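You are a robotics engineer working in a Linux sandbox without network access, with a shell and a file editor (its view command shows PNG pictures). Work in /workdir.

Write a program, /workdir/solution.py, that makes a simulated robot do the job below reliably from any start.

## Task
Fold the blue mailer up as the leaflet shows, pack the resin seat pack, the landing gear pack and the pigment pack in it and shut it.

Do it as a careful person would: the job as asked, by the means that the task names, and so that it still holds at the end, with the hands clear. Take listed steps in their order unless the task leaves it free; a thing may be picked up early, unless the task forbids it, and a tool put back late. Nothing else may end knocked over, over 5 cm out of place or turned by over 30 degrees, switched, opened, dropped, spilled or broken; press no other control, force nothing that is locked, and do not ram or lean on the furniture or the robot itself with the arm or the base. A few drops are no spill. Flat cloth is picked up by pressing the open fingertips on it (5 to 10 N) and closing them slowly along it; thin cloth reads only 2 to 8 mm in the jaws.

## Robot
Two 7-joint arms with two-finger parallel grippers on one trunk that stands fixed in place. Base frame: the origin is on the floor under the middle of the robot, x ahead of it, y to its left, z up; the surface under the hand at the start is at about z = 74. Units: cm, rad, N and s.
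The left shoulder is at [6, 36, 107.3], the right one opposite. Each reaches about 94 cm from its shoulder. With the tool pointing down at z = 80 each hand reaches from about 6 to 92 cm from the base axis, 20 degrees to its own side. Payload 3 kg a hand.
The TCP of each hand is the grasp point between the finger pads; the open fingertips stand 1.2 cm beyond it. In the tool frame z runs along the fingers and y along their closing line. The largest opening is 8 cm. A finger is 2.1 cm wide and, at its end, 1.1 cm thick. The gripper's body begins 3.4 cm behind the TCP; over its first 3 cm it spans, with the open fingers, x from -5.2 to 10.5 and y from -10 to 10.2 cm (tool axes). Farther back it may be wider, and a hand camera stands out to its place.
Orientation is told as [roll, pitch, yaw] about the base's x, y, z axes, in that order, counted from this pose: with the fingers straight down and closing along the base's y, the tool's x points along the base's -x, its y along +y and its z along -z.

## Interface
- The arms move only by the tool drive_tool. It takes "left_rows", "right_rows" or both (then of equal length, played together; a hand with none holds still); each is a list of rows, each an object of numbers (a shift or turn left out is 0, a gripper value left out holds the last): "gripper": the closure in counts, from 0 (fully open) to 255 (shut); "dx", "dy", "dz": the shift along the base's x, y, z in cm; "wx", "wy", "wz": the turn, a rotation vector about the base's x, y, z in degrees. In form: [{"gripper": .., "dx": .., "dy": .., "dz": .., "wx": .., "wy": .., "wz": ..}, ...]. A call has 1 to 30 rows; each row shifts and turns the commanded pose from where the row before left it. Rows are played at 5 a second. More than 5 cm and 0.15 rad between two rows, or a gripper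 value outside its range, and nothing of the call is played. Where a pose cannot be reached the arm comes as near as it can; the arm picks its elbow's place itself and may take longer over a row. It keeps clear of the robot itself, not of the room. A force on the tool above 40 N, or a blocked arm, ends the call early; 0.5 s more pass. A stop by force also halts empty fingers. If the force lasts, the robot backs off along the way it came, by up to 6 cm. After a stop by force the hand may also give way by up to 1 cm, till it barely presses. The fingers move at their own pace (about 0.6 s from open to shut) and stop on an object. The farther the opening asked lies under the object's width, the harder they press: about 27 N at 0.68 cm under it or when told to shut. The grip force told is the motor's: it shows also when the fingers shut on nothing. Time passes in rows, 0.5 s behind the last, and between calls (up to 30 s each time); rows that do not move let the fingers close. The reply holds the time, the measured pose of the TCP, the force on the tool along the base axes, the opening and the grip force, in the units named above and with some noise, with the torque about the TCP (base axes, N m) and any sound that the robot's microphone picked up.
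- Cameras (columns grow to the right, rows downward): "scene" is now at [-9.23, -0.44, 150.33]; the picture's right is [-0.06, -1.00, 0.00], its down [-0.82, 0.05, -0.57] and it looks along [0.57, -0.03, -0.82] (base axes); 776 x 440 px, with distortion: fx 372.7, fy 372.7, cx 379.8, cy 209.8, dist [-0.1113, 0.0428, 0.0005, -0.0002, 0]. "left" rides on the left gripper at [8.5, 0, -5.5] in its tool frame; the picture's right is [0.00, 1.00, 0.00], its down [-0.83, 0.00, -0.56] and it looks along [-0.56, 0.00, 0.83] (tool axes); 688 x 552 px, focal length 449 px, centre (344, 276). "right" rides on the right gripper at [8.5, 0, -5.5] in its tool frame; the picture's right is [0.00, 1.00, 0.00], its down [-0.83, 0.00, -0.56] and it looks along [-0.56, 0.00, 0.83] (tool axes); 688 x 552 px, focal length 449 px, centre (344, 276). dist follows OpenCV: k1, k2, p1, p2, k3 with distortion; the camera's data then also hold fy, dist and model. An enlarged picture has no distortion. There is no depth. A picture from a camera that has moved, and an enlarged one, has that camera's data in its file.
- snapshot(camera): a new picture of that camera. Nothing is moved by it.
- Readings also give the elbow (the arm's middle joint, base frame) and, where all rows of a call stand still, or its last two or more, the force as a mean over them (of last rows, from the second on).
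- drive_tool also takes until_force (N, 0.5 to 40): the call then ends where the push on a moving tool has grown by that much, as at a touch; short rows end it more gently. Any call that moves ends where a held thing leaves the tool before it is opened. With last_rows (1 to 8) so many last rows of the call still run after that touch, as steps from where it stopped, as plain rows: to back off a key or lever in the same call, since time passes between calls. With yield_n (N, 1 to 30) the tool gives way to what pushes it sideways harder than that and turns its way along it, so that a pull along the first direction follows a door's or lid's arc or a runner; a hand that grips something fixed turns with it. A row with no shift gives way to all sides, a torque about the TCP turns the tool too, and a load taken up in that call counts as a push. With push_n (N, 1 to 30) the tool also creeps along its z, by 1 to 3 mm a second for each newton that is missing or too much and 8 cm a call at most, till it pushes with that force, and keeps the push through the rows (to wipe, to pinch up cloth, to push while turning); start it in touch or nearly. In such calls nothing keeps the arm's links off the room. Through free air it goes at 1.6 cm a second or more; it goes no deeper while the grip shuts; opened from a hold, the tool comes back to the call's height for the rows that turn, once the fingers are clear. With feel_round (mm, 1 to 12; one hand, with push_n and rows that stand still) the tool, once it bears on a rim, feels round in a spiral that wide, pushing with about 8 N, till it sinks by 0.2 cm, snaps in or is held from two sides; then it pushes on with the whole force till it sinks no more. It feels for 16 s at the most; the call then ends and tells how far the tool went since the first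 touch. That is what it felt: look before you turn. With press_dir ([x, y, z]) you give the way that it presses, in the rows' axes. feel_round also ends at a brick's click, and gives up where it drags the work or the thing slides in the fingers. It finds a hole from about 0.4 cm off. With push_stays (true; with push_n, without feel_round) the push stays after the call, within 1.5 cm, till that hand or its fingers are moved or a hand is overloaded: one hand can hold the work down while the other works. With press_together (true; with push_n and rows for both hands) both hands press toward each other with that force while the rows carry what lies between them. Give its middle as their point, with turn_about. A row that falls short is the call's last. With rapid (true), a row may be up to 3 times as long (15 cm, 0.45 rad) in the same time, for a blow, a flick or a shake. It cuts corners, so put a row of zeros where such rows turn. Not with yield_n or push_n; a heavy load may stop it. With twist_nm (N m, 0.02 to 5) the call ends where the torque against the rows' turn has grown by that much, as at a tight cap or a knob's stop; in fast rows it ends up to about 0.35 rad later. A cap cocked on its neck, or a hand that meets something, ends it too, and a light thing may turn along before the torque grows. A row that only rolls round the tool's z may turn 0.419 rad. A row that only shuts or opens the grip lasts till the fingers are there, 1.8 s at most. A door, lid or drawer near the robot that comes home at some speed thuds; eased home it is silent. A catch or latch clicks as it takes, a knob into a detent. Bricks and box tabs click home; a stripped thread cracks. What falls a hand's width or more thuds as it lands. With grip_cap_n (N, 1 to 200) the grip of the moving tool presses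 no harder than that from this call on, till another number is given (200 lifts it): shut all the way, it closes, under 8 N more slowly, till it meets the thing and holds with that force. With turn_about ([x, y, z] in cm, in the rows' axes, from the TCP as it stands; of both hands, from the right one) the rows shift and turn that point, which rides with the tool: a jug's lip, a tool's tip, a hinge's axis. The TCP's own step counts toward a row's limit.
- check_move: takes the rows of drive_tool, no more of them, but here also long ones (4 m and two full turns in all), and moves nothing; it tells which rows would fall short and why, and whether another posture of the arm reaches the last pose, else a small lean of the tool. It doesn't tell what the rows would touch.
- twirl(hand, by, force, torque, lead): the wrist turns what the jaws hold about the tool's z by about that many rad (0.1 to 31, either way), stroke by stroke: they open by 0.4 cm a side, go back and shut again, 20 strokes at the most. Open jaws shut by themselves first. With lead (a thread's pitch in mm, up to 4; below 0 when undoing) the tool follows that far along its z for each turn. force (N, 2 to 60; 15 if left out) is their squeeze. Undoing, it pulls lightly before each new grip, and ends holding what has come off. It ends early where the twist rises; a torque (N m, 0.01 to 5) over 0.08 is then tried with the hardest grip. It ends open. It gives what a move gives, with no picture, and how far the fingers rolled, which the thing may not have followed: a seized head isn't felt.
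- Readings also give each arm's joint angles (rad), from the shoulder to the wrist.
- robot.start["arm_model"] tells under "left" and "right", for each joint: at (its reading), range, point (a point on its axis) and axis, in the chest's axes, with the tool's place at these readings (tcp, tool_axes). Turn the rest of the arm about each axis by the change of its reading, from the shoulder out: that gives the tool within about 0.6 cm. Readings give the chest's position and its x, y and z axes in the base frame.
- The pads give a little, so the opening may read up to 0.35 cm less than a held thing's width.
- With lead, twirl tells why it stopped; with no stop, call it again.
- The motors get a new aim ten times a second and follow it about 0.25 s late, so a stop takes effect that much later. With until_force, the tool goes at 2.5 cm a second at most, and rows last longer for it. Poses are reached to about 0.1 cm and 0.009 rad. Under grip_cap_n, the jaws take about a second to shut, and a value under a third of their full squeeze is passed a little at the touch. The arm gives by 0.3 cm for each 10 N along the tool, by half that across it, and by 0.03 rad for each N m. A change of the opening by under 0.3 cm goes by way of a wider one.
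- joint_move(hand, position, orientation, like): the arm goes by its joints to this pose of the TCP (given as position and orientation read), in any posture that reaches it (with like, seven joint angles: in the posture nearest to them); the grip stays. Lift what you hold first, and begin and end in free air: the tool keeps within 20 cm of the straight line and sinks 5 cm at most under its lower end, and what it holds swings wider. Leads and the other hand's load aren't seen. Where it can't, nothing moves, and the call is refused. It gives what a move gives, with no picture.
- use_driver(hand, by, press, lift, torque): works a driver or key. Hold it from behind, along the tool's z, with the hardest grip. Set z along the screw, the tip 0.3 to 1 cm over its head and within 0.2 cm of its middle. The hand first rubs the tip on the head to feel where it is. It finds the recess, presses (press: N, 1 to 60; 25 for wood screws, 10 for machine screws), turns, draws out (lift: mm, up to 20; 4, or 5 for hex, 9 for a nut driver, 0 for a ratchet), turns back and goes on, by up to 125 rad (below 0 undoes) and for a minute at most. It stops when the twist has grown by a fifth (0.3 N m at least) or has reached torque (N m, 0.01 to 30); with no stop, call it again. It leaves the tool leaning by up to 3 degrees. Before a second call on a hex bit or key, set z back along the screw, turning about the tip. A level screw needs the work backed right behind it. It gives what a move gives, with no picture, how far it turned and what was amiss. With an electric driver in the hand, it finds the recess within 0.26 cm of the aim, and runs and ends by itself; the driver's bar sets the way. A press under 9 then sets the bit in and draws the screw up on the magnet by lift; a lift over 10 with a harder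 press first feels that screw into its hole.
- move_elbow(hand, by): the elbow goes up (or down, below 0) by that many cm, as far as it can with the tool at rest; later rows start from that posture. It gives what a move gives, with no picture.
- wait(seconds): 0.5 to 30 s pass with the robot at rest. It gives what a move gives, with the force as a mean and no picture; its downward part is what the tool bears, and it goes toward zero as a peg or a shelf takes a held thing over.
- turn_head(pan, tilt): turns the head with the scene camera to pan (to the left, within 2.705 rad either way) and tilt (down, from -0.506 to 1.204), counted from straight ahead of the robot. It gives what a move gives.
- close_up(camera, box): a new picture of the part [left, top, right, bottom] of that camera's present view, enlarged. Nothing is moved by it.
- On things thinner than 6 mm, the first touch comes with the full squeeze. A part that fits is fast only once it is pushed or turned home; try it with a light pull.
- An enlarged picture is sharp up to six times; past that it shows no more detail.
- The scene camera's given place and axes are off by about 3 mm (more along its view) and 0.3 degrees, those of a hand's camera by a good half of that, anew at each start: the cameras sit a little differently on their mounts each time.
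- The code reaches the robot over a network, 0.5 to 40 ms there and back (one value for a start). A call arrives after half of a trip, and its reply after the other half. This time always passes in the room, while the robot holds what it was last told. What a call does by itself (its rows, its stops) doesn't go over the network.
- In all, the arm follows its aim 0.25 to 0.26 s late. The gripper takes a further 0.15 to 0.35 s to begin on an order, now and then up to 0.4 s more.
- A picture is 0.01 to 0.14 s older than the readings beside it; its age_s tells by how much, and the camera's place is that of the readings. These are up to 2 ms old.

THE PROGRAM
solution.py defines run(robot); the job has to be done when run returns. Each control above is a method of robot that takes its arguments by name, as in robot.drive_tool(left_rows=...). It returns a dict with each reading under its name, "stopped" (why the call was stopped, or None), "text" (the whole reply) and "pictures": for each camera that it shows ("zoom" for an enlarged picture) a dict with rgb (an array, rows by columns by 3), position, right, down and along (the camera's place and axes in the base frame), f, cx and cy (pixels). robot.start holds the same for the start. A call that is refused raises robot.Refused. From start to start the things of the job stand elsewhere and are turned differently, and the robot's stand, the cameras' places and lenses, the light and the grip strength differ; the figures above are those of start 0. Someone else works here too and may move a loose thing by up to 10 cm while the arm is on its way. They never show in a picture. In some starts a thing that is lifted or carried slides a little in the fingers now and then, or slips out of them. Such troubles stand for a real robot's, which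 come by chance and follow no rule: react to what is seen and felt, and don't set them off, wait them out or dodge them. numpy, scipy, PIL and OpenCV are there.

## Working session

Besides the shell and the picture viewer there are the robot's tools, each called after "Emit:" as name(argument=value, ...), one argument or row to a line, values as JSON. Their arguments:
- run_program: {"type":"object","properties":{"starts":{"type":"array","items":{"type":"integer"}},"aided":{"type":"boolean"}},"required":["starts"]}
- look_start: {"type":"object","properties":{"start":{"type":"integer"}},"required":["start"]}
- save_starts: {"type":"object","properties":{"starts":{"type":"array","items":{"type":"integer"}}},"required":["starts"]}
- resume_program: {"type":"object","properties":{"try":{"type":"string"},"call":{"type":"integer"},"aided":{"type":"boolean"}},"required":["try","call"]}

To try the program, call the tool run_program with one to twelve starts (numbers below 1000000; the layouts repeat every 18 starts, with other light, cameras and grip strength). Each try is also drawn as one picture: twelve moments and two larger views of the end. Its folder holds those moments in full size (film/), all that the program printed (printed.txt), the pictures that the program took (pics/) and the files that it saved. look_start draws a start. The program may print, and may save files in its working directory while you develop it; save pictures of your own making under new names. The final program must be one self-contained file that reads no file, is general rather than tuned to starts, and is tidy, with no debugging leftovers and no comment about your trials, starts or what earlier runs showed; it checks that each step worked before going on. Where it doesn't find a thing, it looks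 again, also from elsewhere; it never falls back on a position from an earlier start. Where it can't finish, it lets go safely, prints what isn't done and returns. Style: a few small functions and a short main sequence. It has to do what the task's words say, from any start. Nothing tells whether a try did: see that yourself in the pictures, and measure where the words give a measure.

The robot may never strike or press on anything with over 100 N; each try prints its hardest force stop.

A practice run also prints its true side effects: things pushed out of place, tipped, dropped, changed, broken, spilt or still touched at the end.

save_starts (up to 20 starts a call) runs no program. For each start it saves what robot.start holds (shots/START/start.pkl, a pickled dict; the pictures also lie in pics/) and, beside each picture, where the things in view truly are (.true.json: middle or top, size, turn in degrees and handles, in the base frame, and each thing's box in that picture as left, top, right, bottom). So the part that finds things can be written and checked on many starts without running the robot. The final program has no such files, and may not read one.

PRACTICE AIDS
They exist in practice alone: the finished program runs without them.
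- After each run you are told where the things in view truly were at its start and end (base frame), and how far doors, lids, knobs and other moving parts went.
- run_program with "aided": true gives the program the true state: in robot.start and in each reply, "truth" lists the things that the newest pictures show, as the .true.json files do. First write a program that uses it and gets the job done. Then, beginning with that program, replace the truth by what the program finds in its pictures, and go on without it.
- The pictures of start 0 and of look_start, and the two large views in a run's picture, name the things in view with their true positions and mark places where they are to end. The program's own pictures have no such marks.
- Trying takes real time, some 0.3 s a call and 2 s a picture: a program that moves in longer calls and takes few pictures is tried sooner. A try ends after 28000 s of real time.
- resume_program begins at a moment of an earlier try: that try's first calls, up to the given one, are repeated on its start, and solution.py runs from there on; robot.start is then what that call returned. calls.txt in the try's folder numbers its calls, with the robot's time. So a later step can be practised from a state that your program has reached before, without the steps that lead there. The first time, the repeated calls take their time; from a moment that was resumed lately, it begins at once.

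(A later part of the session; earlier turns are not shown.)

View /workdir/runs/125_start135/film.png

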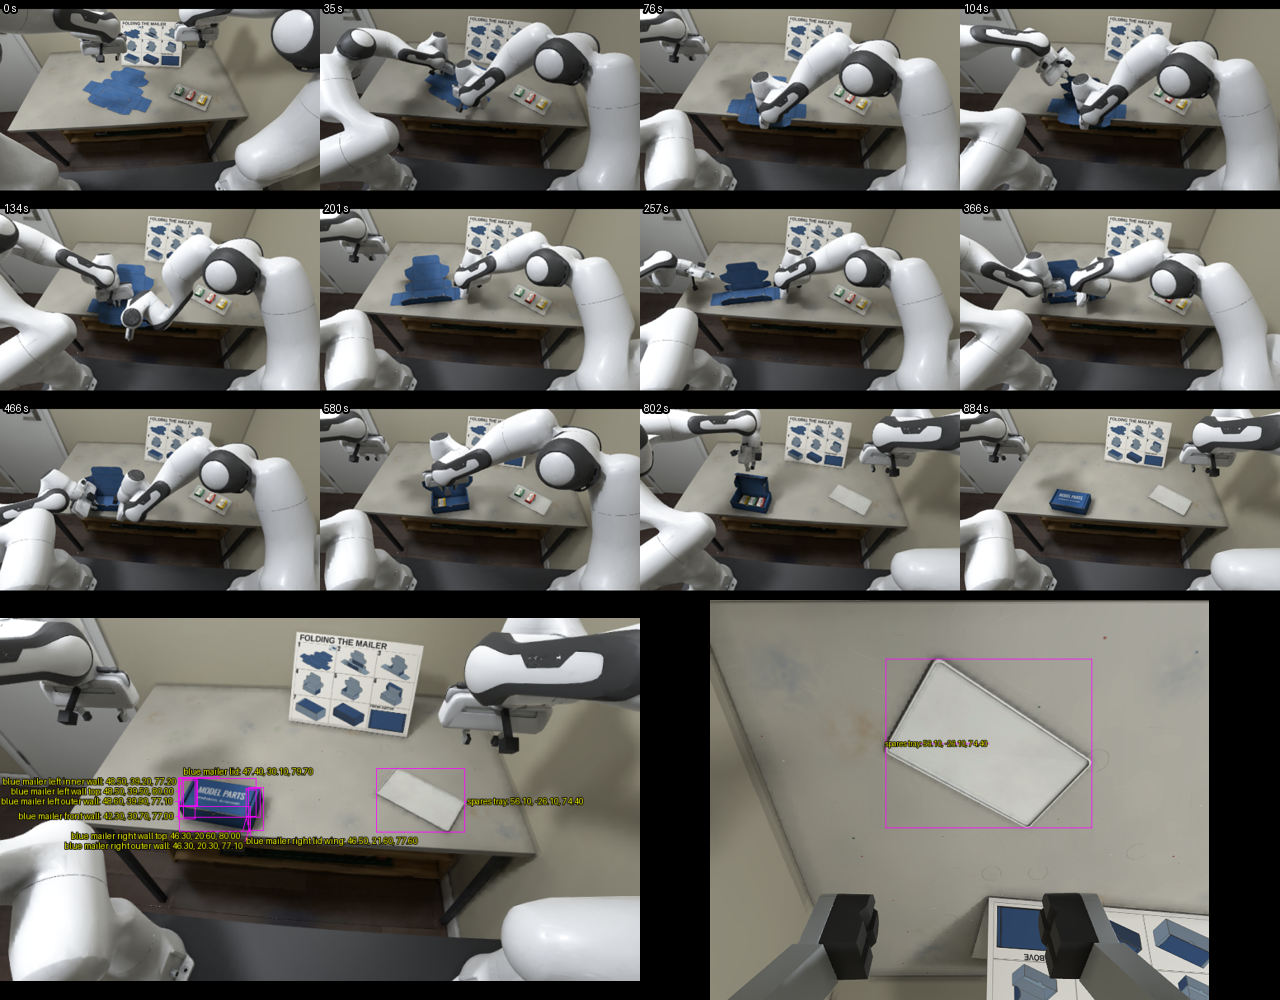

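```bash
cd /workdir && sed -n 1,520p solution.py
```

```text
"""Folds the blue mailer from its flat blank, packs the three packs in it and shuts it.

One hand holds the card while the other turns a crease. Card springs back, so creases are pressed past their angle.
Every step starts from a new picture, checks its own result, and is taken up again if that is not right.
"""
import re
from collections import namedtuple
from contextlib import suppress

import cv2
import numpy as np
from scipy.ndimage import binary_fill_holes, distance_transform_edt, map_coordinates
from scipy.optimize import least_squares, minimize
from scipy.spatial.transform import Rotation

TABLE = 74.0
CLEAR_OF_TRUNK = 36.3       # the least x of the mailer at which a hand fits before it
HAND_ROOM = 21              # the least distance from the mailer's middle at which a hand reaches down to the table
PACKING = (49, 19, 14)      # where the right hand reaches down into the mailer: x, y and turn
SIDE = {"left": 1, "right": -1}
OTHER = {"left": "right", "right": "left"}
DOWN = np.diag([-1.0, 1.0, -1.0])
PARK = {"left": (50, 54, TABLE + 30, 0, 0, 0), "right": (46, -30, TABLE + 32, 0, 0, 0)}
POSTURE = {"left": (-2.1, 0.7, 1.9, 2.3, -0.7, 1.2, 0.2),       # elbow out, which keeps the two wrists apart
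           "right": (0.1, -0.4, 0.1, 2.5, 0.0, 1.0, 0.1)}

Pack = namedtuple("Pack", "name hue spread strength length width place")
PACKS = (Pack("resin seat pack", 58, 24, 0.24, 6.6, 4.0, 4.7),
         Pack("landing gear pack", 355, 20, 0.17, 7.2, 3.6, -4.9),
         Pack("pigment pack", 145, 32, 0.14, 6.0, 4.2, -0.2))
PACK_HEIGHT, TRAY = 1.6, 0.4


class Failed(Exception):
    """A step did not work."""


def check(condition, trouble):
    if not condition:
        raise Failed(trouble)


# ---------------------------------------------------------------- poses
# A pose is [x, y, z, lean toward x, lean toward y, yaw], in cm and degrees.

def vec(*values):
    return np.array(values, float)


def turn_z(degrees):
    return Rotation.from_euler("z", degrees, degrees=True).as_matrix()


def axes(pose):
    lean = Rotation.from_rotvec([-pose[4], pose[3], 0], degrees=True).as_matrix()
    return lean @ turn_z(pose[5]) @ DOWN


def pose_of(point, lean=(0, 0), yaw=0, tip=(0, 0, 1.2)):
    """The pose that puts the tool's point `tip` at `point`."""
    pose = vec(*point, *lean, yaw)
    pose[:3] -= axes(pose) @ tip
    return pose


def pose_from(position, turn):
    up = turn.apply([0, 0, 1])
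    lean = up[:2] / np.sinc(np.arccos(min(up[2], 1)) / np.pi)
    spin = Rotation.from_rotvec([lean[1], -lean[0], 0]) * turn
    return vec(*position, *np.degrees(lean), spin.as_rotvec(degrees=True)[2])


def closure(opening):
    return float(np.clip(255 * (1 - opening / 8), 0, 255))


class Frame:
    """A level frame on the table; with side -1 it is mirrored left to right."""

    def __init__(self, x, y, yaw, side=1):
        self.place, self.origin, self.yaw, self.side = vec(x, y, yaw), vec(x, y, TABLE), yaw, side
        self.axes = turn_z(yaw) @ np.diag([1, side, 1])

    def mirrored(self, hand):
        return Frame(*self.place, SIDE[hand])

    def near(self, other, shift, turn):
        return np.all(np.abs(self.place - other.place) < (*shift, turn))

    def points(self, local):
        return self.origin + np.asarray(local) @ self.axes.T

    def local(self, point):
        return (point - self.origin) @ self.axes

    def pose(self, point, lean=(0, 0), yaw=0, tip=(0, 0, 1.2)):
        return pose_of(self.points(point), self.axes[:2, :2] @ lean,
                       self.yaw + self.side * yaw, vec(*tip) * [1, self.side, 1])

    def turned(self, pose, degrees, pivot):
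        """The pose turned by a rotation vector about a point, both in this frame."""
        turn = self.axes @ Rotation.from_rotvec(degrees, degrees=True).as_matrix() @ self.axes.T
        pivot = self.points(pivot)
        return pose_from(pivot + turn @ (pose[:3] - pivot), Rotation.from_matrix(turn @ axes(pose) @ DOWN))

    def pitched(self, pose, degrees, x, z):
        """The pose turned about the frame's cross line through (x, z), its top toward +x."""
        return self.turned(pose, (0, degrees, 0), (x, 0, z))


def raised(pose, height):
    return pose + [0, 0, height, 0, 0, 0]


def backed(pose, distance):
    return pose - [*axes(pose)[:, 2] * distance, 0, 0, 0]


# ---------------------------------------------------------------- arms

class Arms:
    """Drives the hands through absolute poses, keeps the latest readings and counts the clicks that are heard."""

    def __init__(self, robot):
        self.robot, self.reading, self.clicks = robot, robot.start, 0
        self.aim = {hand: self.pose(hand) for hand in SIDE}

    def call(self, name, **arguments):
        reply = getattr(self.robot, name)(**arguments)
        if "left_position" in reply:
            self.reading = reply
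        self.clicks += "click" in str(reply.get("heard"))
        return reply

    def pose(self, hand):
        return pose_from(self.reading[hand + "_position"],
                         Rotation.from_euler("xyz", self.reading[hand + "_orientation"]))

    def force(self, hand):
        return vec(*self.reading[hand + "_force"])

    def width(self, hand):
        return self.reading[hand + "_width"]

    def move(self, paths, step=4.0, opening=None, still=0, touch=False, **options):
        """Play a list of poses (or one pose) for each hand; tells whether the move was stopped."""
        paths = {hand: np.vstack([self.aim[hand], path]) for hand, path in paths.items()}
        legs = np.abs([np.diff(path, axis=0) for path in paths.values()])
        turns = np.linalg.norm(legs[..., 3:5], axis=2) + legs[..., 5]
        sizes = np.maximum(np.linalg.norm(legs[..., :3], axis=2) / step, turns / min(8.4, 5 * step)).max(axis=0)
        times = np.concatenate([[0]] + [leg + np.arange(1, count + 1) / count for leg, count
                                        in enumerate(np.maximum(1, np.ceil(sizes - 1e-6)))])
        if sizes[-1] * step > 1.5 < step:
            times = np.insert(times, -1, times[-1] - vec(0.4, 0.1) * (times[-1] - times[-2]))
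        times = np.append(times, [times[-1]] * still)
        dense = {hand: np.column_stack([np.interp(times, np.arange(len(path)), column) for column in path.T])
                 for hand, path in paths.items()}
        widths = [None] * len(times)
        if opening is not None:
            widths = np.interp(times, np.linspace(0, times[-1], np.size(opening)), np.ravel(opening))
        for first in range(0, len(times) - 1, 30):
            parts = {hand: poses[first:first + 31] for hand, poses in dense.items()}
            rows = {hand + "_rows": self.rows(poses, widths[first:]) for hand, poses in parts.items()}
            stopped = self.call("drive_tool", **rows, **options)["stopped"]
            self.aim.update({hand: poses[-1] for hand, poses in parts.items()})
            if stopped:
                resting = {hand: self.aim[hand] for hand in SIDE if hand not in paths}
                self.aim = {hand: self.pose(hand) for hand in SIDE}
                slipped = re.search(r"row (\d+).*left the tool", stopped)
                check(touch or slipped, "a move was stopped: " + stopped)
                if resting:
                    self.move(resting, step=0.3)
                if not slipped:
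                    return True
                done = first + int(slipped[1])
                return self.move({hand: poses[done:] for hand, poses in dense.items()}, step,
                                 None if opening is None else widths[done - 1:], touch=touch, **options)
        for hand in paths:
            miss = self.pose(hand) - self.aim[hand]
            if np.linalg.norm(miss[:3]) > (3 if touch else 1.6) or np.linalg.norm(miss[3:]) > 7:
                self.aim[hand] = self.pose(hand)
                raise Failed("the %s hand fell short of its pose" % hand)
        return False

    @staticmethod
    def rows(poses, openings):
        rows = []
        for before, after, opening in zip(poses, poses[1:], openings[1:]):
            turn = Rotation.from_matrix(axes(after) @ axes(before).T).as_rotvec(degrees=True)
            rows.append(dict(zip(("dx", "dy", "dz", "wx", "wy", "wz"), map(float, [*(after - before)[:3], *turn]))))
            if opening is not None:
                rows[-1]["gripper"] = closure(opening)
        return rows

    def go(self, hand, *poses, **options):
        return self.move({hand: np.array(poses)}, **options)

    def grip(self, hand, opening, **options):
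        self.go(hand, self.aim[hand], opening=opening, **options)

    def rise(self, hand, height):
        if self.aim[hand][2] < TABLE + height:
            self.go(hand, raised(self.aim[hand], TABLE + height - self.aim[hand][2]))

    def fly(self, hand, *poses, height=14, opening=None):
        """Go to the first pose by way of free air above it, then on through the others."""
        over = (raised(pose, max(0, TABLE + height - pose[2])) for pose in (self.aim[hand], poses[0]))
        self.go(hand, *over, *poses, opening=opening)

    def park(self, hand):
        """Take the hand out of the way and unwind its arm."""
        if np.allclose(self.aim[hand], PARK[hand], atol=1):
            return
        self.fly(hand, vec(*PARK[hand]) + (0, 12 * (hand == "right"), 0, 0, 0, 0), height=24 if hand == "left" else 16)
        self.call("joint_move", hand=hand, position=list(PARK[hand][:3]), orientation=[0, 0, 0], like=list(POSTURE[hand]))
        self.aim[hand] = self.pose(hand)

    def clear(self):
        for hand in SIDE:
            self.park(hand)

    def pinch(self, hand, thing, least, most, **options):
        self.grip(hand, 0, still=2, touch=True, **options)
        check(least < self.width(hand) < most, "the %s hand did not catch %s" % (hand, thing))

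    def bear(self, hand, newtons):
        """From near a touch, press down with about this force and keep it."""
        self.go(hand, self.aim[hand], still=2, touch=True)
        for _ in range(14):
            force = self.force(hand)[2]
            if abs(newtons - force) < 0.12 * newtons + 0.7:
                break
            drop, step = (np.clip(0.033 * (newtons - force), -0.5, 0.5), 0.25) if force > 1.5 else (0.25, 0.09)
            self.go(hand, raised(self.aim[hand], -drop), step=step, still=2, touch=True)
        check(self.force(hand)[2] > newtons / 2, "the %s hand found nothing to bear on" % hand)

    def wait(self, seconds):
        self.call("wait", seconds=seconds)


# ---------------------------------------------------------------- the mailer's shape
# Its frame lies under the middle of the base: x runs toward the lid, y to the left.

BACK, END, MID = 5.15, 9.8, 0.15        # the creases round the base, and half the card's thickness
WALL, LID, FLAP, WING = 5.8, 9.9, 5.15, 8.7


def polar(degrees, along, across=0.0):
    """The point that lies `along` a panel turned by so many degrees, and `across` behind it."""
    c, s = np.cos(np.radians(degrees)), np.sin(np.radians(degrees))
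    return along * c + across * s, along * s - across * c


def flat_face(half):
    return vec(*[(x, y, 2 * MID) for x, y in half], *[(x, -y, 2 * MID) for x, y in half[::-1]])


def block(length, width, height):
    square = vec((-1, -1), (1, -1), (1, 1), (-1, 1)) * (length / 2, width / 2)
    low, high = (np.column_stack([square, [z] * 4]) for z in (0, height))
    return [low, high] + [vec(low[k - 1], low[k], high[k], high[k - 1]) for k in range(4)]


def wall_face(angle, rest):
    """The back wall with its ears and with what lies beyond, raised by the angle."""
    face = flat_face([(5.15, 9.45), (5.4, 13.7), (5.8, 14.1), (9.1, 14.1), (10.6, 11.6), (10.75, 9.5), *rest])
    x, z = polar(angle, face[:, 0] - BACK, -MID)
    return np.column_stack([BACK + x, face[:, 1], MID + z])


def front_face(angle):
    return wall_face(angle, [(10.95, 9.5)]) * (-1, 1, 1)


def lid_face(angle):
    return wall_face(angle, [(11.25, 9.2), (11.65, 10.2), (13.1, 11.9), (15.3, 13.55), (18.4, 13.55), (20.1, 8.75),
                             (20.85, 8.75), (20.85, 8.3), (24, 8.3), (25.3, 7.7), (26, 6.2)])


def inside(box, place):
    return np.all(np.abs(box.local(place.origin)) < (3.6, 7.4, 1))


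def apart(box, place):
    return np.linalg.norm(place.origin - box.origin) > HAND_ROOM


FRONT, STANDING = front_face(0), front_face(85)
LEFT = flat_face([(0, 5.3), (15.65, 5.3), (15.8, 4.85), (16.35, 4.85), (21.8, 4.55), (21.8, 0.9), (22.1, 0.8)])[:, [1, 0, 2]]
RIGHT = LEFT * (1, -1, 1)
SHELL = [face + (0, 0, 0.5) for face in block(10.6, 19.9, 5.6)]     # its foot is lost in shadow
BLANK = [FRONT, LEFT, RIGHT, lid_face(0)]


# ---------------------------------------------------------------- seeing

def joined(mask, pixels):
    """The mask with its gaps of less than so many pixels closed."""
    return cv2.morphologyEx(mask.astype(np.uint8), cv2.MORPH_CLOSE, np.ones((pixels, pixels), np.uint8))


class View:
    """A picture with its camera; `error` is the shift and the turn of the camera on its mount."""

    def __init__(self, picture, error=(0,) * 6):
        self.place, self.error = vec(*picture["position"]), vec(*error)
        self.axes = vec(picture["right"], picture["down"], picture["along"])
        self.focal, self.centre = picture["f"], vec(picture["cx"], picture["cy"]) - 0.5
        rgb = cv2.GaussianBlur(picture["rgb"].astype(np.float32), (0, 0), 0.8)
        self.rgb = rgb / np.median(rgb[rgb[..., 0] >= np.percentile(rgb[..., 0], 70)], axis=0)
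        red, _, blue = cv2.split(self.rgb)
        self.blue = binary_fill_holes(joined(blue - red > 0.2 * (blue + red) + 0.02, 7))
        self.rim = np.where(self.blue, 0.5 - distance_transform_edt(self.blue), distance_transform_edt(~self.blue) - 0.5)

    def local(self, points):
        turn = Rotation.from_rotvec(self.error[3:], degrees=True).as_matrix()
        return (points - self.place) @ self.axes.T @ turn + self.error[:3]

    def project(self, points):
        local = self.local(points)
        return self.centre + self.focal * local[..., :2] / np.maximum(local[..., 2:], 1)

    def sample(self, image, points, outside=0.0):
        pixels = np.moveaxis(self.project(points), -1, 0)[::-1]
        return map_coordinates(image.astype(np.float32), pixels, order=1, cval=outside)

    def gaps(self, points):
        """How far outside the blue the points appear, in cm."""
        return self.sample(self.rim, points, 99) * self.local(points)[..., 2] / self.focal

    def on_plane(self, pixel, height):
        ray = vec(*(pixel - self.centre) / self.focal, 1) @ self.axes
        return self.place + ray * (TABLE + height - self.place[2]) / ray[2]

    def cover(self, box, faces):
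        mask = np.zeros(self.blue.shape, np.uint8)
        for face in faces:
            cv2.fillPoly(mask, [np.rint(self.project(box.points(face))).astype(np.int32)], 1)
        return mask

    def outline(self, box, faces, behind=()):
        """Points on those edges of the faces that should show against the table."""
        points = np.vstack([np.linspace(a, b, 1 + int(np.linalg.norm(b - a) / 0.4), endpoint=False)
                            for face in faces for a, b in zip(face, np.roll(face, 1, axis=0))])
        inner = cv2.erode(self.cover(box, [*faces, *behind]), np.ones((3, 3), np.uint8))
        return points[self.sample(inner, box.points(points), 1) < 0.9]

    def agreement(self, box, faces, behind=()):
        gaps = self.gaps(box.points(self.outline(box, faces, behind)))
        return np.sum(np.abs(gaps) < 0.3) / max(len(gaps), 30)

    def fit(self, box, faces, behind=()):
        for scale in (0.6, 0.3, 0.15):
            points = self.outline(box, faces, behind)
            if len(points) > 30:
                box = Frame(*least_squares(lambda place: self.gaps(Frame(*place).points(points)), box.place,
                                           loss="cauchy", f_scale=scale, x_scale=(1, 1, 4)).x)
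        return box

    def search(self, box, faces, shift, turn):
        """The place near the given one where the outline of the faces runs best along the rim of the blue."""
        points = self.outline(box, faces)[::3]
        shifts = np.mgrid[-shift:shift + 0.1, -shift:shift + 0.1, :1].reshape(3, -1, 1).transpose(1, 2, 0)
        yaws = box.yaw + np.arange(-turn, turn + 1, 4)
        costs = [np.minimum(np.abs(self.gaps(Frame(*box.place[:2], yaw).points(points) + shifts)), 1.2).sum(axis=1)
                 for yaw in yaws]
        best_yaw, best_shift = np.unravel_index(np.argmin(costs), np.shape(costs))
        return Frame(*(box.origin + shifts[best_shift, 0])[:2], yaws[best_yaw])

    def hulls(self, pack):
        """The hulls of the patches that have the pack's colour."""
        hue, strength, value = cv2.split(cv2.cvtColor(self.rgb, cv2.COLOR_RGB2HSV))
        vivid = strength * np.minimum(1, 1.6 * value) > pack.strength
        coloured = vivid & (np.abs((hue - pack.hue + 180) % 360 - 180) < pack.spread)
        mask = joined(coloured, int(self.focal / (self.place[2] - TABLE)))
        return [cv2.convexHull(blob)[:, 0].astype(np.float32) for blob
                in cv2.findContours(mask, cv2.RETR_EXTERNAL, cv2.CHAIN_APPROX_SIMPLE)[0] if cv2.contourArea(blob) > 40]

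    def pack(self, pack, edge, worst=0.45):
        """The frame under a pack beyond the table's edge; None if it fits worse than that."""
        corners = np.vstack(block(pack.length, pack.width, PACK_HEIGHT)[:2]) + (0, 0, TRAY)

        def misfit(place, hull):
            shape = cv2.convexHull(self.project(Frame(*place).points(corners)).astype(np.float32))
            common = cv2.intersectConvexConvex(shape, hull)[0]
            return 1 - common / (cv2.contourArea(shape) + cv2.contourArea(hull) - common)

        guesses = [(vec(*self.on_plane(hull.mean(axis=0), 1.2)[:2], yaw), hull)
                   for hull in self.hulls(pack) for yaw in range(0, 180, 15)]
        guesses = [(place, hull) for place, hull in guesses if edge + 1 < place[0] < 88 and -48 < place[1] < 45]
        if not guesses:
            return None
        first, hull = min(guesses, key=lambda guess: misfit(*guess))
        simplex = first + np.eye(4, 3) * (0.5, 0.5, 6)
        best = minimize(misfit, first, (hull,), "Nelder-Mead", options={"initial_simplex": simplex})
        return Frame(*best.x[:2], (best.x[2] + 90) % 180 - 90) if best.fun < worst else None


class Eyes:
    """Keeps track of the mailer with the head camera, which it first sets right against a hand's camera."""

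    def __init__(self, arms):
        self.arms, self.error, self.box, self.view, self.edge, self.window = arms, np.zeros(6), None, None, None, None

    def begin(self):
        camera = self.arms.robot.start["pictures"]["scene"]
        centre, half = vec(camera["cx"], camera["cy"]), camera["f"] * vec(0.56, 0.32)
        self.window = [int(value) for value in (*centre - half, *centre + half)]
        self.arms.call("turn_head", pan=0.08, tilt=0.87)
        self.find(BLANK)
        self.calibrate()
        self.edge = self.table_edge()

    def look(self):
        self.view = View(self.arms.call("close_up", camera="scene", box=self.window)["pictures"]["zoom"], self.error)
        return self.view

    def through(self, hand):
        return View(self.arms.call("snapshot", camera=hand)["pictures"][hand])

    def views(self, hand):
        """Pictures of the table: from the head, with the hands out of the way, then from a hand at several places."""
        self.arms.clear()
        yield self.look()
        for x, y in ((42, 22), (56, 22), (46, 4)):
            self.arms.fly(hand, pose_of((x, y * SIDE[hand], TABLE + 32), (5, 0)), opening=8)
            view = self.through(hand)
            self.arms.clear()
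            yield view

    def find(self, faces, lid=None, *loose):
        """The mailer's frame, from the faces that lie firm; the lid, at about that angle, and loose faces may hide them."""
        behind = [] if lid is None else [lid_face(lid), *loose]
        for self.view in self.views("left"):
            near = self.box or Frame(54, 14, 0)
            for shift, turn in ((0, 0), (12, 32), (22, 88))[0 if self.box else 2:]:
                box = self.view.fit(self.view.search(near, faces + behind, shift, turn), faces, behind)
                share = self.view.agreement(box, faces, behind)
                if share > 0.6 and abs(box.yaw - near.yaw) < turn + 20:
                    self.box = box
                    return box
        raise Failed("the mailer is not seen in the shape that it should have")

    def find_pack(self, pack):
        for view in self.views("right"):
            place = view.pack(pack, self.edge, 0.55)
            if place:
                return place
        raise Failed("the %s is not seen" % pack.name)

    def sees_card(self, *points):
        """Whether the latest picture shows blue at all these points of the mailer's frame."""
        gaps = self.view.gaps(self.box.points(points))
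        return np.all(gaps < 0)

    def sees_rolled(self, hand):
        """A side wall whose tab is out of its slot springs outward."""
        return not any(self.sees_card((0, y * SIDE[hand], z)) for y, z in ((12.4, 4.6), (19, 0.3)))

    def sees_in_place(self, hand):
        view, behind = self.through(hand), [lid_face(84)]
        box = view.fit(self.box, SHELL, behind)
        return box.near(self.box, (0.7, 0.7), 3) and view.agreement(box, SHELL, behind) > 0.5

    def sees_packed(self, pack):
        self.arms.fly("right", self.box.pose((-1.5, 0, 14)), height=12)
        place = self.through("right").pack(pack, self.edge)
        return place is not None and inside(self.box, place)

    def sees_shut(self):
        """From the side, nothing blue may stand above the walls or before the front one."""
        self.arms.fly("left", self.box.pose((0, 24, 10), (0, 35), -90), opening=8)
        view = self.through("left")
        gaps = view.gaps(self.box.points([(-4, -8.5, 6.7), (-6.6, 8, 4), (0, 9.9, 3)]))
        return min(gaps[:2]) > 0 > gaps[2]

    def angle(self, face, most=100):
        """The angle at which a face stands in the latest picture."""
        return max(range(0, most, 2), key=lambda angle: self.view.agreement(self.box, [face(angle)], [LEFT, RIGHT]))

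    def calibration_poses(self):
        return [pose_of((max(self.box.place[0] + 2, 48), self.box.place[1], TABLE + 28), yaw=yaw) for yaw in (-80, 70)]

    def calibrate(self):
        """See the blank through the left hand's camera from two sides, and solve for both cameras' errors."""
        views = []
        for pose in self.calibration_poses():
            self.arms.fly("left", pose)
            views.append(self.through("left"))
        box = self.find(BLANK)
        views.append(self.view)
        outlines = [view.outline(box, BLANK) for view in views]

        def gaps(values):
            views[0].error = views[1].error = values[3:9]
            views[2].error = values[9:]
            return np.concatenate([view.gaps(Frame(*values[:3]).points(points)) for view, points in zip(views, outlines)]
                                  + [0.25 * values[3:]])

        values = vec(*box.place, *np.zeros(12))
        for scale in (0.6, 0.12):
            values = least_squares(gaps, values, loss="cauchy", f_scale=scale).x
        self.box, self.error = Frame(*values[:3]), values[9:]

    def table_edge(self):
        """The x at which the table's top ends in front."""
        grid = np.mgrid[22:60:0.1, -15:35:0.5, TABLE:TABLE + 1].squeeze().transpose(1, 2, 0)
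        light = np.median(np.log(self.view.sample(self.view.rgb[..., 2], grid) + 0.05), axis=1)
        rise = light[6:] - light[:-6]
        lit = light[6:] > np.median(light[-60:]) - 0.5
        return grid[3 + np.argmax(rise * lit), 0, 0]


# ---------------------------------------------------------------- folding

def span(first, last, step=10):
    return np.linspace(first, last, 2 + int(abs(last - first) / step))


def wall_grip(box, hand, angle, y=5.7, z=3.8, lean=35):
```

```bash
cd /workdir && sed -n 521,1035p solution.py
```

```text
    """The grip on the front wall, which stands at that angle; the hand leans out of the other's way."""
    pose = box.mirrored(hand).pose((-BACK, y, z), (0, lean), -90)
    return box.pitched(pose, angle - 90, -BACK, MID)


def take_front(arms, hand, grip):
    arms.fly(hand, backed(grip, 14), grip, opening=4)
    arms.pinch(hand, "the front wall", 0.15, 0.5, grip_cap_n=200)


def hold_front(arms, box, hand, *grip):
    take_front(arms, hand, wall_grip(box, hand, *grip))
    arms.bear(hand, 15)


def let_go(arms, hand, opening=4):
    arms.grip(hand, opening, touch=True)
    arms.go(hand, backed(arms.aim[hand], 12))


def fold_front_wall(arms, box, first):
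    """While the left hand holds the base down, lift the wall from the angle `first` and press it well past upright."""
    def under(angle):
        reach, depth = np.interp(angle, [55, 60, 150], [5.8, 4.7, 4.4]), np.interp(angle, [0, 25, 55, 60], [2.0, 1.7, 1.2, 0])
        x, z = polar(angle, reach, MID)
        lean = np.interp(angle, [15, 55, 90, 130, 160], [-30, -35, -35, -30, -25]), np.interp(angle, [50, 130], [-11, -24])
        y = np.interp(angle, [30, 95, 135], [-4.5, -6, -7.8])
        return box.pose((-BACK - x, y, MID + z), lean, 90, tip=(0, 4, 1.2 - depth))

    arms.fly("right", backed(under(first), 4), opening=8, height=9)
    arms.go("right", under(first), step=1)
    arms.fly("left", box.pose((0.5, 5, 1.0), (22, 11), 6), opening=0, height=16)
    arms.bear("left", 29)
    arms.go("left", arms.aim["left"] - [0.3, 0, 0, 0, 0, 0], still=2)
    arms.go("right", *map(under, span(first, 148, 5)), step=1)
    press_on(arms, "right", map(under, range(152, 166, 4)), 10)
    arms.go("right", *map(under, span(148, 60)), step=1)
    arms.go("left", arms.aim["left"] + [1, 1, 1.5, 0, 0, 0], arms.aim["left"] + [3, 12, 4, 0, 0, 0])


def fold_front_ear(arms, box, hand):
    def behind(angle):
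        y, x = polar(angle, 3.3, 1.2)
        pose = box.mirrored(hand).pose((x - BACK, 9.45 + y, 2.6), (0, 22), -90, tip=(0, 3.05, 1.2))
        return box.pitched(pose, -6, -BACK, MID)

    arms.fly(hand, behind(-45), opening=5, height=8)
    arms.go(hand, *map(behind, span(-45, 150, 15)), step=1.2)
    arms.go(hand, wall_grip(box, hand, 84, 6.8, 2.6, 22), step=1)
    arms.pinch(hand, "the front ear", 0.48, 1.0, grip_cap_n=200)
    arms.wait(4)
    let_go(arms, hand, 5)


def raise_lid(arms, box, edge):
    """Rock the blank over the table's edge, slip a finger under the flap and lift."""
    def under(angle, y=6.8):
        x, z = polar(angle, 17.6)
        return box.pose((BACK + x, y, MID + z), (9, 37), 66, tip=(0.9, 0, 1.2))

    arms.fly("right", box.pose((-6.1, -3, 0.9), yaw=90), opening=6.6)
    arms.bear("right", 26)
    held = arms.aim["right"]
    arms.fly("left", under(8, 11), opening=0)
    arms.go("right", box.pitched(raised(held, 0.65), -14, edge - box.place[0], 0), step=1)
    arms.go("left", under(8), step=1.5)
    arms.go("right", held, step=1)
    arms.go("left", *map(under, span(8, 90)), step=2)
    arms.wait(6)
    arms.go("left", *map(under, span(90, 33)), under(33, 14), step=2)
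    arms.rise("left", 24)
    arms.rise("right", 6)


def press_on(arms, hand, path, seconds):
    """Follow the poses till the card pushes back hard, and stay till the crease has set."""
    for pose in path:
        arms.go(hand, pose, step=0.4, still=3, touch=True)
        if np.linalg.norm(arms.force(hand)) > 12:
            break
    arms.wait(seconds)


def hold_side(arms, box, hand):
    arms.fly(hand, box.mirrored(hand).pose((0, 19.3, 1.6), (0, 18), -90), opening=6.4, height=10)
    arms.bear(hand, 28)


def fold_back_wall(arms, box):
    def behind(angle, reach=19.0):
        reach, depth = (20.85, 2) if angle < 80 else (reach, 0)
        x, z = polar(angle, reach, MID)
        return box.pose((BACK + x, 0, MID + z), (np.interp(angle, [60, 120], [0, 22]), 6), tip=(0.9, 0, 1.2 - depth))

    arms.fly("left", behind(35) + [2, 0, 0, 0, 0, 0], opening=0, height=22)
    arms.go("left", *map(behind, span(35, 132)), step=2)
    arms.go("left", behind(132, 4.8), step=2)
    press_on(arms, "left", [behind(angle, 4.8) for angle in range(138, 164, 4)], 15)
    arms.go("left", *[behind(angle, 4.8) for angle in span(135, 112)], behind(112, 19), *map(behind, span(112, 70)), step=1.5)
    arms.rise("left", 24)
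    arms.go("left", box.pose((9, 26, 23)))


def back_ear_pose(box, hand, angle, opening):
    """The outer finger behind the ear; the hand swings round the lid's wing as the ear turns."""
    keys = [-15, 20, 50, 80, 100, 125, 170]
    y, x = polar(angle, np.interp(angle, [-15, 100, 140], [4.2, 3.9, 3.6]), np.interp(angle, [-15, 20, 170], [2.5, 1.3, 1.0]))
    lean = np.interp(angle, [-15, 80], [-1, -12]), np.interp(angle, keys, [61, 58, 55, 51, 36, 22, 15])
    yaw = np.interp(angle, keys, [-52, -46, -40, -34, -15, -3, 0])
    give = np.interp(angle, [110, 170], [0, 1.6 if hand == "left" else 0.2])
    point = BACK - x + give, 9.45 + y, np.interp(angle, [80, 140], [3.7, 3.1])
    return box.mirrored(hand).pose(point, lean, yaw, tip=(0, opening / 2 + 0.55, 1.2))


def fold_back_ear(arms, box, hand):
    angles = span(-15, 170, 15)
    openings = np.interp(angles, [110, 170], [8, 1])
    path = [back_ear_pose(box, hand, *step) for step in zip(angles, openings)]
    aside = path[0] + [0.5, 6 * SIDE[hand], 2.5, 0, 0, 0]
    arms.fly(hand, raised(aside, 4), opening=8)
    arms.go(hand, aside, path[0], step=1.2)
    arms.go(hand, *path[1:], step=1.2, opening=openings)
    arms.wait(8)
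    arms.go(hand, *path[-2:5:-1], step=1.5, opening=openings[:5:-1])
    arms.go(hand, path[6] + [-1, 7 * SIDE[hand], 3, 0, 0, 0])


def stand_lid(arms, box, hand):
    """Push the lid from behind till the back wall stands upright."""
    def behind(angle, y=6.8):
        x, z = polar(angle, 18, 1.25)
        return box.mirrored(hand).pose((BACK + x, y, MID + z), (0, 40), 70)

    arms.fly(hand, behind(52, 16), opening=0, height=22)
    arms.go(hand, *map(behind, span(52, 96)), step=2.5)
    arms.go(hand, behind(80), behind(80, 16), step=2)


def raise_side(arms, box, hand):
    side, holder = box.mirrored(hand), OTHER[hand]

    def under(angle):
        reach, depth = (12.0, 1.6) if angle < 46 else (10.4, 0)
        y, z = polar(angle, reach, MID)
        return side.pose((-2.8, END + y, MID + z), (0, 44), 90, tip=(0.9, 0, 1.2 - depth))

    held = arms.aim[holder]
    eased = raised(held, 0.5)
    arms.fly(hand, under(14) + [0, 4.5 * SIDE[hand], 0, 0, 0, 0], height=6, opening=0)
    arms.go(holder, eased, side.turned(eased, (8, 0, 0), (0, -22 if hand == "left" else -12, 0)), step=1.5)
    arms.go(hand, under(14), step=1.5)
    arms.go(holder, eased, held, step=0.8)
    arms.go(hand, *map(under, span(14, 87)), step=1.2)
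    arms.go(hand, straddle(side, 10.3, 10.2, 0, 20, 1.1), step=1.5)


def straddle(side, y, z, opening, lean, back=0):
    return side.pose((-0.9, y, z), (0, lean), tip=(0, -opening / 2 - back, 1.2))


def roll_side(arms, box, hand):
    side = box.mirrored(hand)
    over = [straddle(side, 9.7 + y, 6.15 + z, 4.4, 18, 1.1) for y, z in (polar(angle, 4.1) for angle in (110, 135, 160))]
    down = [straddle(side, y, z, 4.4, lean) for y, z, lean in ((6.5, 6.2, 15), (6.5, 4.5, 6), (6.5, 3, 0), (6.6, 1.8, 0))]
    arms.go(hand, straddle(side, 10.3, 10.2, 4.4, 20, 1.1), step=0.5, opening=(0, 4.4), touch=True)
    arms.go(hand, *over, *down, step=0.7)
    arms.go(hand, side.pose((-0.9, 9.45, 1.6)), step=0.2, opening=(4.4, 2.2), touch=True, grip_cap_n=200)
    clicks = arms.clicks
    for opening, newtons in ((2.2, 8), (0.7, 22), (0.92, 30), (1.6, 5), (0.45, 12), (0.92, 30)) * 2:
        if arms.clicks == clicks:       # the palm bears on the wall while the fingers sweep the tab over its slot
            arms.grip(hand, opening, still=3, touch=True)
            arms.bear(hand, newtons)
    let_go(arms, hand, 3)


# ---------------------------------------------------------------- the lid

LID_HINGE = WALL + MID
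TILT = 7        # of the open lid, back from upright
WIDE, NARROW = 4.4, 3.4     # openings that hold the flap bent; the narrow one also holds the mailer down


def fold_flap(arms, box):
    """Start the flap's crease between the fingers, then buckle it under the palm, leaving it springy."""
    def palm(ahead, up, lean=0):
        pose = box.pose((BACK - ahead, 4, LID_HINGE + LID + up), yaw=-90, tip=(0, 0, -3.74))
        return box.pitched(box.pitched(pose, -lean, BACK, LID_HINGE + LID), TILT, BACK, MID)

    arms.fly("left", palm(0, FLAP + 6), palm(0, FLAP + 0.3), opening=5, height=28)
    arms.pinch("left", "the flap", 0.12, 0.5, grip_cap_n=200)
    arms.go("left", *(palm(0, FLAP, lean) for lean in span(0, 32)), step=1)
    arms.grip("left", 8, touch=True)
    arms.go("left", palm(2.4, 4.0), palm(2.4, 0.7), palm(2.4, 0.7, 28), step=0.8)
    arms.wait(4)
    arms.go("left", palm(2.4, 0.7), palm(2.4, 10), step=2)


def fold_wing(arms, box, hand):
    """Push the wing round with shut fingers, then pinch it against the lid."""
    def at(ahead, out, opening):
        pose = box.mirrored(hand).pose((BACK - ahead, WING + out, 10.8), (0, 72), 90, tip=(0, opening / 2, 1.2))
        return box.pitched(pose, TILT, BACK, MID)

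    arms.fly(hand, at(-3.2, 6, 0), at(-3.2, 3.2, 0), opening=0, height=26)
    arms.go(hand, at(0.5, 3.4, 0), at(2.4, 2.2, 0), at(2.7, 0.3, 0), step=1)
    arms.go(hand, at(2.7, 0.3, 4.2), step=0.4, opening=(0, 4.2), touch=True)
    arms.go(hand, at(2.3, -2.6, 4.2), step=1)
    arms.go(hand, at(0.8, -3.1, 1), step=0.15, opening=(4.2, 1), touch=True)
    arms.pinch(hand, "the lid's wing", 0.45, 1.0, grip_cap_n=200)
    arms.grip(hand, 5, touch=True)
    arms.go(hand, at(3.4, -1, 5), at(3.4, 5, 5), step=1.5)


def hold_wall(arms, box):
    arms.fly("left", box.pose((-8, 14, 12), (-10, 0)), box.pose((-3.8, 9.45, 7.5), (-10, 0)),
             box.pose((-3.2, 9.45, 4), (-10, 0)), opening=3, height=12)
    arms.pinch("left", "the side wall", 0.6, 1.3, grip_cap_n=200)
    arms.bear("left", 12)


def corner_pose(box, angle, opening):
    """The corner of lid and flap lies between the fingers; the rear fingertip is on the lid, turned by the angle."""
    keys = [-7, 3, 20, 44, 46, 58, 66, 76, 82, 90]
    x, z = polar(90 + angle, LID - np.interp(angle, keys, [3.4, 2.3, 2.8, 3.35, 4.35, 4.7, 4.75, 4.2, 3.6, 3.6]), MID)
    point = BACK + np.interp(angle, [-7, 3], [0.7, 0]) + x, 0, LID_HINGE + z
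    lean = np.interp(angle, keys, [31, 23, 13, -5, -6, -12, -16, -5, 4, 6])
    return box.pose(point, (lean, 0), -90, tip=(0, opening / 2, 1.2))


def over_corner(arms, box):
    arms.fly("left", raised(backed(corner_pose(box, -TILT, WIDE), 4), 2.2), opening=WIDE, height=24)


def tuck_lid(arms, box):
    """Bring the lid down by its corner, steering the flap in behind the front wall."""
    def turn(opening, *angles):
        arms.go("left", *(corner_pose(box, angle, opening) for angle in angles), step=0.5)

    turn(WIDE, -TILT)
    turn(NARROW, 3)
    arms.grip("left", NARROW, still=2, touch=True, grip_cap_n=8)
    turn(NARROW, *span(3, 44, 4))
    arms.grip("left", WIDE, still=2, touch=True)
    turn(WIDE, *span(46, 87, 4))
    arms.bear("left", 10)
    arms.go("left", raised(arms.aim["left"], 4), step=0.5)


def press_lid(arms, box):
    arms.fly("left", box.pose((-2.5, 0, 14), yaw=-90), opening=0, height=20)
    arms.go("left", box.pose((-2.5, 0, 7.2), yaw=-90), step=0.5, until_force=15)
    arms.bear("left", 10)
    arms.wait(10)
    arms.go("left", raised(arms.aim["left"], 3), step=0.5)


# ---------------------------------------------------------------- moving things

def slide(arms, box, goal, right):
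    """Shift the flat blank with a fingertip behind its left wall and one behind (1) or before (-1) its right wall."""
    def tips(frame, gap, height):       # leaning, so that they glide on an edge
        return {hand: frame.mirrored(hand).pose((sign * (6.35 + gap), 14.5, height), (0, -6), tip=(0, -1.1, 1.2))
                for hand, sign in (("left", 1), ("right", right))}

    def play(*places, **options):
        arms.move({hand: [tips(*place)[hand] for place in places] for hand in SIDE}, **options)

    play((box, 0.3, 16), (box, 0.3, 0.7), opening=0)
    play((box, 0.3, -0.05), step=0.09, still=3, touch=True)
    if max(arms.force(hand)[2] for hand in SIDE) < 8:
        shares = np.linspace(0, 1, 2 + int(abs(goal.yaw - box.yaw) / 6))[1:]
        play(*((Frame(*box.place + share * (goal.place - box.place)), 0.3 * (right < 0), -0.05) for share in shares),
             step=0.7, touch=True)
    arms.move({hand: [raised(arms.aim[hand], 1), raised(arms.aim[hand], 16)] for hand in SIDE})


def carry(arms, eyes, place, faces, lid=84, hand="left", wall=90):
    """Draw the mailer over the table by its front wall, which stands at the angle `wall`, till it is in place."""
    goal = Frame(max(place[0], eyes.edge + 8), *place[1:])
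    for _ in range(3):
        box = eyes.find(faces, lid)
        if box.near(goal, (1, 1.5), 3):
            return box
        here, there = (wall_grip(frame, hand, wall) for frame in (box, goal))
        take_front(arms, hand, here)
        arms.go(hand, raised(here, 0.4), raised(there, 0.4), there, step=1.2)
        let_go(arms, hand)
        eyes.box = goal
    raise Failed("the mailer does not come to its place")


def pick(arms, eyes, pack):
    """Come down on the pack, looking at it anew from each height, and take it across its width."""
    place, height = eyes.find_pack(pack), 9
    for _ in range(8):
        check(apart(eyes.box, place), "the %s lies too near the mailer" % pack.name)
        arms.fly("right", place.pose((-1.1, 0, height)), opening=pack.width + 2, height=height + 1.2)
        seen = eyes.through("right").pack(pack, eyes.edge)
        latest = seen or eyes.find_pack(pack)
        steady = np.linalg.norm(latest.origin - place.origin) < 1.5
        place = seen or (place if steady else latest)
        if steady and height < 9:
            break
        height = 3.5 if steady else 9
    else:
        raise Failed("the %s is not seen steadily" % pack.name)
    arms.go("right", place.pose((-1.1, 0, 2.7)), place.pose((-1.1, 0, 0.85)), step=0.5, until_force=10)
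    arms.pinch("right", "the " + pack.name, pack.width - 0.6, pack.width + 0.4, grip_cap_n=25)


def lay_down(arms, box):
    """Set the held pack on the table beside the mailer, at a slant, so that it lies flat even if it hung."""
    spot = box.pose((-1.1, -HAND_ROOM - 2, 0.9))
    arms.fly("right", spot + (5, 0, 5.5, 0, 0, 0), height=12)
    arms.go("right", spot, step=0.8, until_force=15, touch=True)
    let_go(arms, "right", arms.width("right") + 1.5)


def set_apart(arms, eyes, pack):
    """Draw the mailer away from a pack that lies too near it for the hand, and lay the pack farther off."""
    box = eyes.box
    carry(arms, eyes, vec(*PACKING) + (0, 13, 0), SHELL)
    pick(arms, eyes, pack)
    lay_down(arms, box)


def approach(arms, eyes, hand, flight, *things):
    """Fly to the mailer, and anew if the hand's camera does not show it in place; gives its frame."""
    flight(arms, eyes.box, *things)
    if not eyes.sees_in_place(hand):
        flight(arms, eyes.find(SHELL, 84), *things)
    return eyes.box


def over_place(arms, box, pack):
    """Bring the held pack in from the side, leaning the hand away from the nearer wall."""
    arms.fly("right", box.pose((-1.5, -24, 12)), box.pose((-0.7, pack.place, 12), (0, -2.5 * pack.place)), height=12)
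    check(arms.width("right") > pack.width - 1, "the %s slipped out" % pack.name)


def stow(arms, eyes, pack):
    box = approach(arms, eyes, "right", over_place, pack)
    over = arms.aim["right"]
    arms.go("right", raised(over, -9.9), step=0.8, until_force=10, touch=True)
    if arms.aim["right"][2] > over[2] - 8.8:
        lay_down(arms, box)
        raise Failed("the %s met something on its way in" % pack.name)
    arms.grip("right", pack.width + 0.6, still=2, touch=True)
    arms.go("right", over, step=1.5)


# ---------------------------------------------------------------- the job's steps

def bring_to_edge(arms, eyes):
    goal = Frame(max(eyes.edge + 6, CLEAR_OF_TRUNK), 21, 0)
    for _ in range(8):
        box = eyes.find([FRONT, LEFT, RIGHT], 0)
        if box.near(goal, (0.35, 2.5), 2):
            return
        lined_up = box.place[0] > goal.place[0] and box.near(goal, (8, 2), 8)
        eyes.box = Frame(goal.place[0], box.place[1], 0) if lined_up else Frame(*goal.place + (3.5, 0, 0))
        slide(arms, box, eyes.box, 1 if lined_up else -1)
    raise Failed("the blank does not come to the table's edge")


def start_lid(arms, eyes):
    bring_to_edge(arms, eyes)
    if eyes.angle(lid_face) < 34:
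        raise_lid(arms, eyes.box, eyes.edge)
        eyes.find([FRONT, LEFT, RIGHT], 46)
        check(eyes.angle(lid_face) >= 34, "the lid stayed down")


def stand_front(arms, eyes):
    box = eyes.find([LEFT, RIGHT], 46, FRONT)
    angle = eyes.angle(front_face, 60)
    check(angle > 34 or box.place[0] < eyes.edge + 7.6 and abs(box.yaw) < 6, "no finger fits under the front wall")
    fold_front_wall(arms, box, angle - 10 if angle > 34 else -7)
    eyes.find([LEFT, RIGHT, STANDING], 46)
    check(not eyes.sees_card((-8.2, -5, 2.2), (-8.2, 5, 2.2)), "the front wall stayed down")


def stand_back(arms, eyes):
    box = carry(arms, eyes, (53.5, 34, 12), [LEFT, RIGHT, STANDING], 46, "right", 84)
    hold_side(arms, box, "right")
    fold_back_wall(arms, box)
    fold_back_ear(arms, box, "left")
    eyes.find([LEFT, RIGHT, STANDING], 68)
    check(eyes.angle(lid_face) > 52, "the back wall sank back")
    check(not eyes.sees_card((5.9, 12, 2.7)), "the left back ear stands out")


def form_left(arms, eyes):
    box = eyes.find([LEFT, RIGHT, STANDING], 68)
    if eyes.sees_card((0, 19, 0.3)):
        hold_front(arms, box, "right", 86)
        fold_front_ear(arms, box, "left")
        arms.go("left", box.pose((0, 26, 20)))
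        stand_lid(arms, box, "left")
        raise_side(arms, box, "left")
        arms.go("right", box.pitched(arms.aim["right"], 4, -BACK, MID), step=1)
        roll_side(arms, box, "left")
        let_go(arms, "right")
        eyes.find([*SHELL, RIGHT], 84)
    check(eyes.sees_rolled("left"), "the left side's tab is not in its slot")


def form_right(arms, eyes):
    box = carry(arms, eyes, (48, 31, 4), [*SHELL, RIGHT])
    if eyes.sees_card((0, -19, 0.3)):
        hold_front(arms, box, "left", 90)
        fold_back_ear(arms, box, "right")
        arms.fly("right", vec(*PARK["right"]))
        eyes.look()
        check(not eyes.sees_card((5.5, -12, 2.7)), "the right back ear stands out")
        fold_front_ear(arms, box, "right")
        raise_side(arms, box, "right")
        roll_side(arms, box, "right")
        let_go(arms, "left")
        eyes.find(SHELL, 84)
    check(eyes.sees_rolled("right"), "the right side's tab is not in its slot")


def put_in(arms, eyes, pack):
    box = carry(arms, eyes, PACKING, SHELL)
    place = eyes.view.pack(pack, eyes.edge, 0.55)
    if place and apart(box, place) or not eyes.sees_packed(pack):
        if not apart(box, place or eyes.find_pack(pack)):
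            set_apart(arms, eyes, pack)
            carry(arms, eyes, PACKING, SHELL)
        pick(arms, eyes, pack)
        stow(arms, eyes, pack)
        check(eyes.sees_packed(pack), "the %s is not in the mailer" % pack.name)


def turn_flap(arms, eyes):
    box = carry(arms, eyes, PACKING, SHELL)
    hold_front(arms, box, "right", 90, 5.7, 4.4, 41)
    fold_flap(arms, box)
    let_go(arms, "right")
    eyes.find(SHELL, 84)
    check(not eyes.sees_card((7.4, -5, 18.7), (7.4, 0, 18.7), (7.4, 5, 18.7)), "the flap stayed straight")


def turn_left_wing(arms, eyes):
    box = carry(arms, eyes, (48, 30, -7), SHELL)
    hold_front(arms, box, "right", 90, 5.7, 4.4, 41)
    fold_wing(arms, box, "left")
    let_go(arms, "right")


def turn_right_wing(arms, eyes):
    box = eyes.find(SHELL, 84)
    hold_wall(arms, box)
    fold_wing(arms, box, "right")
    arms.go("right", box.pose((0, -26, 22), (0, -30), -30))
    let_go(arms, "left", 3)


def shut(arms, eyes):
    eyes.find(SHELL, 84)
    if eyes.sees_card((6, -5, 14), (6, 5, 14)):
        tuck_lid(arms, approach(arms, eyes, "left", over_corner))
    press_lid(arms, eyes.box)
    eyes.find(SHELL)
    check(eyes.sees_shut(), "the lid did not stay shut")
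    arms.clear()


def recover(arms):
    """Set down a pack that is held, let go, and back out along the fingers."""
    if arms.width("right") > 3 and arms.reading["right_gripper_force"] > 5:
        with suppress(Failed):
            arms.go("right", raised(arms.aim["right"], TABLE + 2 - arms.aim["right"][2]), touch=True, until_force=4)
    for hand in SIDE:
        arms.grip(hand, arms.width(hand) + 1.5, touch=True, grip_cap_n=200)
    for hand in SIDE:
        if arms.aim[hand][2] < TABLE + 22:
            arms.go(hand, backed(arms.aim[hand], 9), step=1.5, touch=True)
        arms.aim[hand] = arms.pose(hand)


def attempt(arms, eyes, step, *things):
    for _ in range(5):
        try:
            step(arms, eyes, *things)
            return True
        except (Failed, arms.robot.Refused) as trouble:
            print("Trouble:", trouble)
            with suppress(Failed, arms.robot.Refused):
                recover(arms)
    return False


def run(robot):
    arms = Arms(robot)
    eyes = Eyes(arms)
    steps = [("find the mailer", lambda arms, eyes: eyes.begin()),
             ("raise the lid", start_lid),
             ("fold the front wall", stand_front),
             ("fold the back wall", stand_back),
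             ("form the left side", form_left),
             ("form the right side", form_right),
             *(("pack the " + pack.name, put_in, pack) for pack in PACKS),
             ("fold the flap", turn_flap),
             ("fold the left wing", turn_left_wing),
             ("fold the right wing", turn_right_wing),
             ("shut the lid", shut)]
    for done, (name, *step) in enumerate(steps):
        if not attempt(arms, eyes, *step):
            print("Not done:", ", ".join(name for name, *_ in steps[done:]))
            with suppress(Failed, robot.Refused):
                arms.clear()
            return
    print("The mailer is folded, packed and shut.")
```

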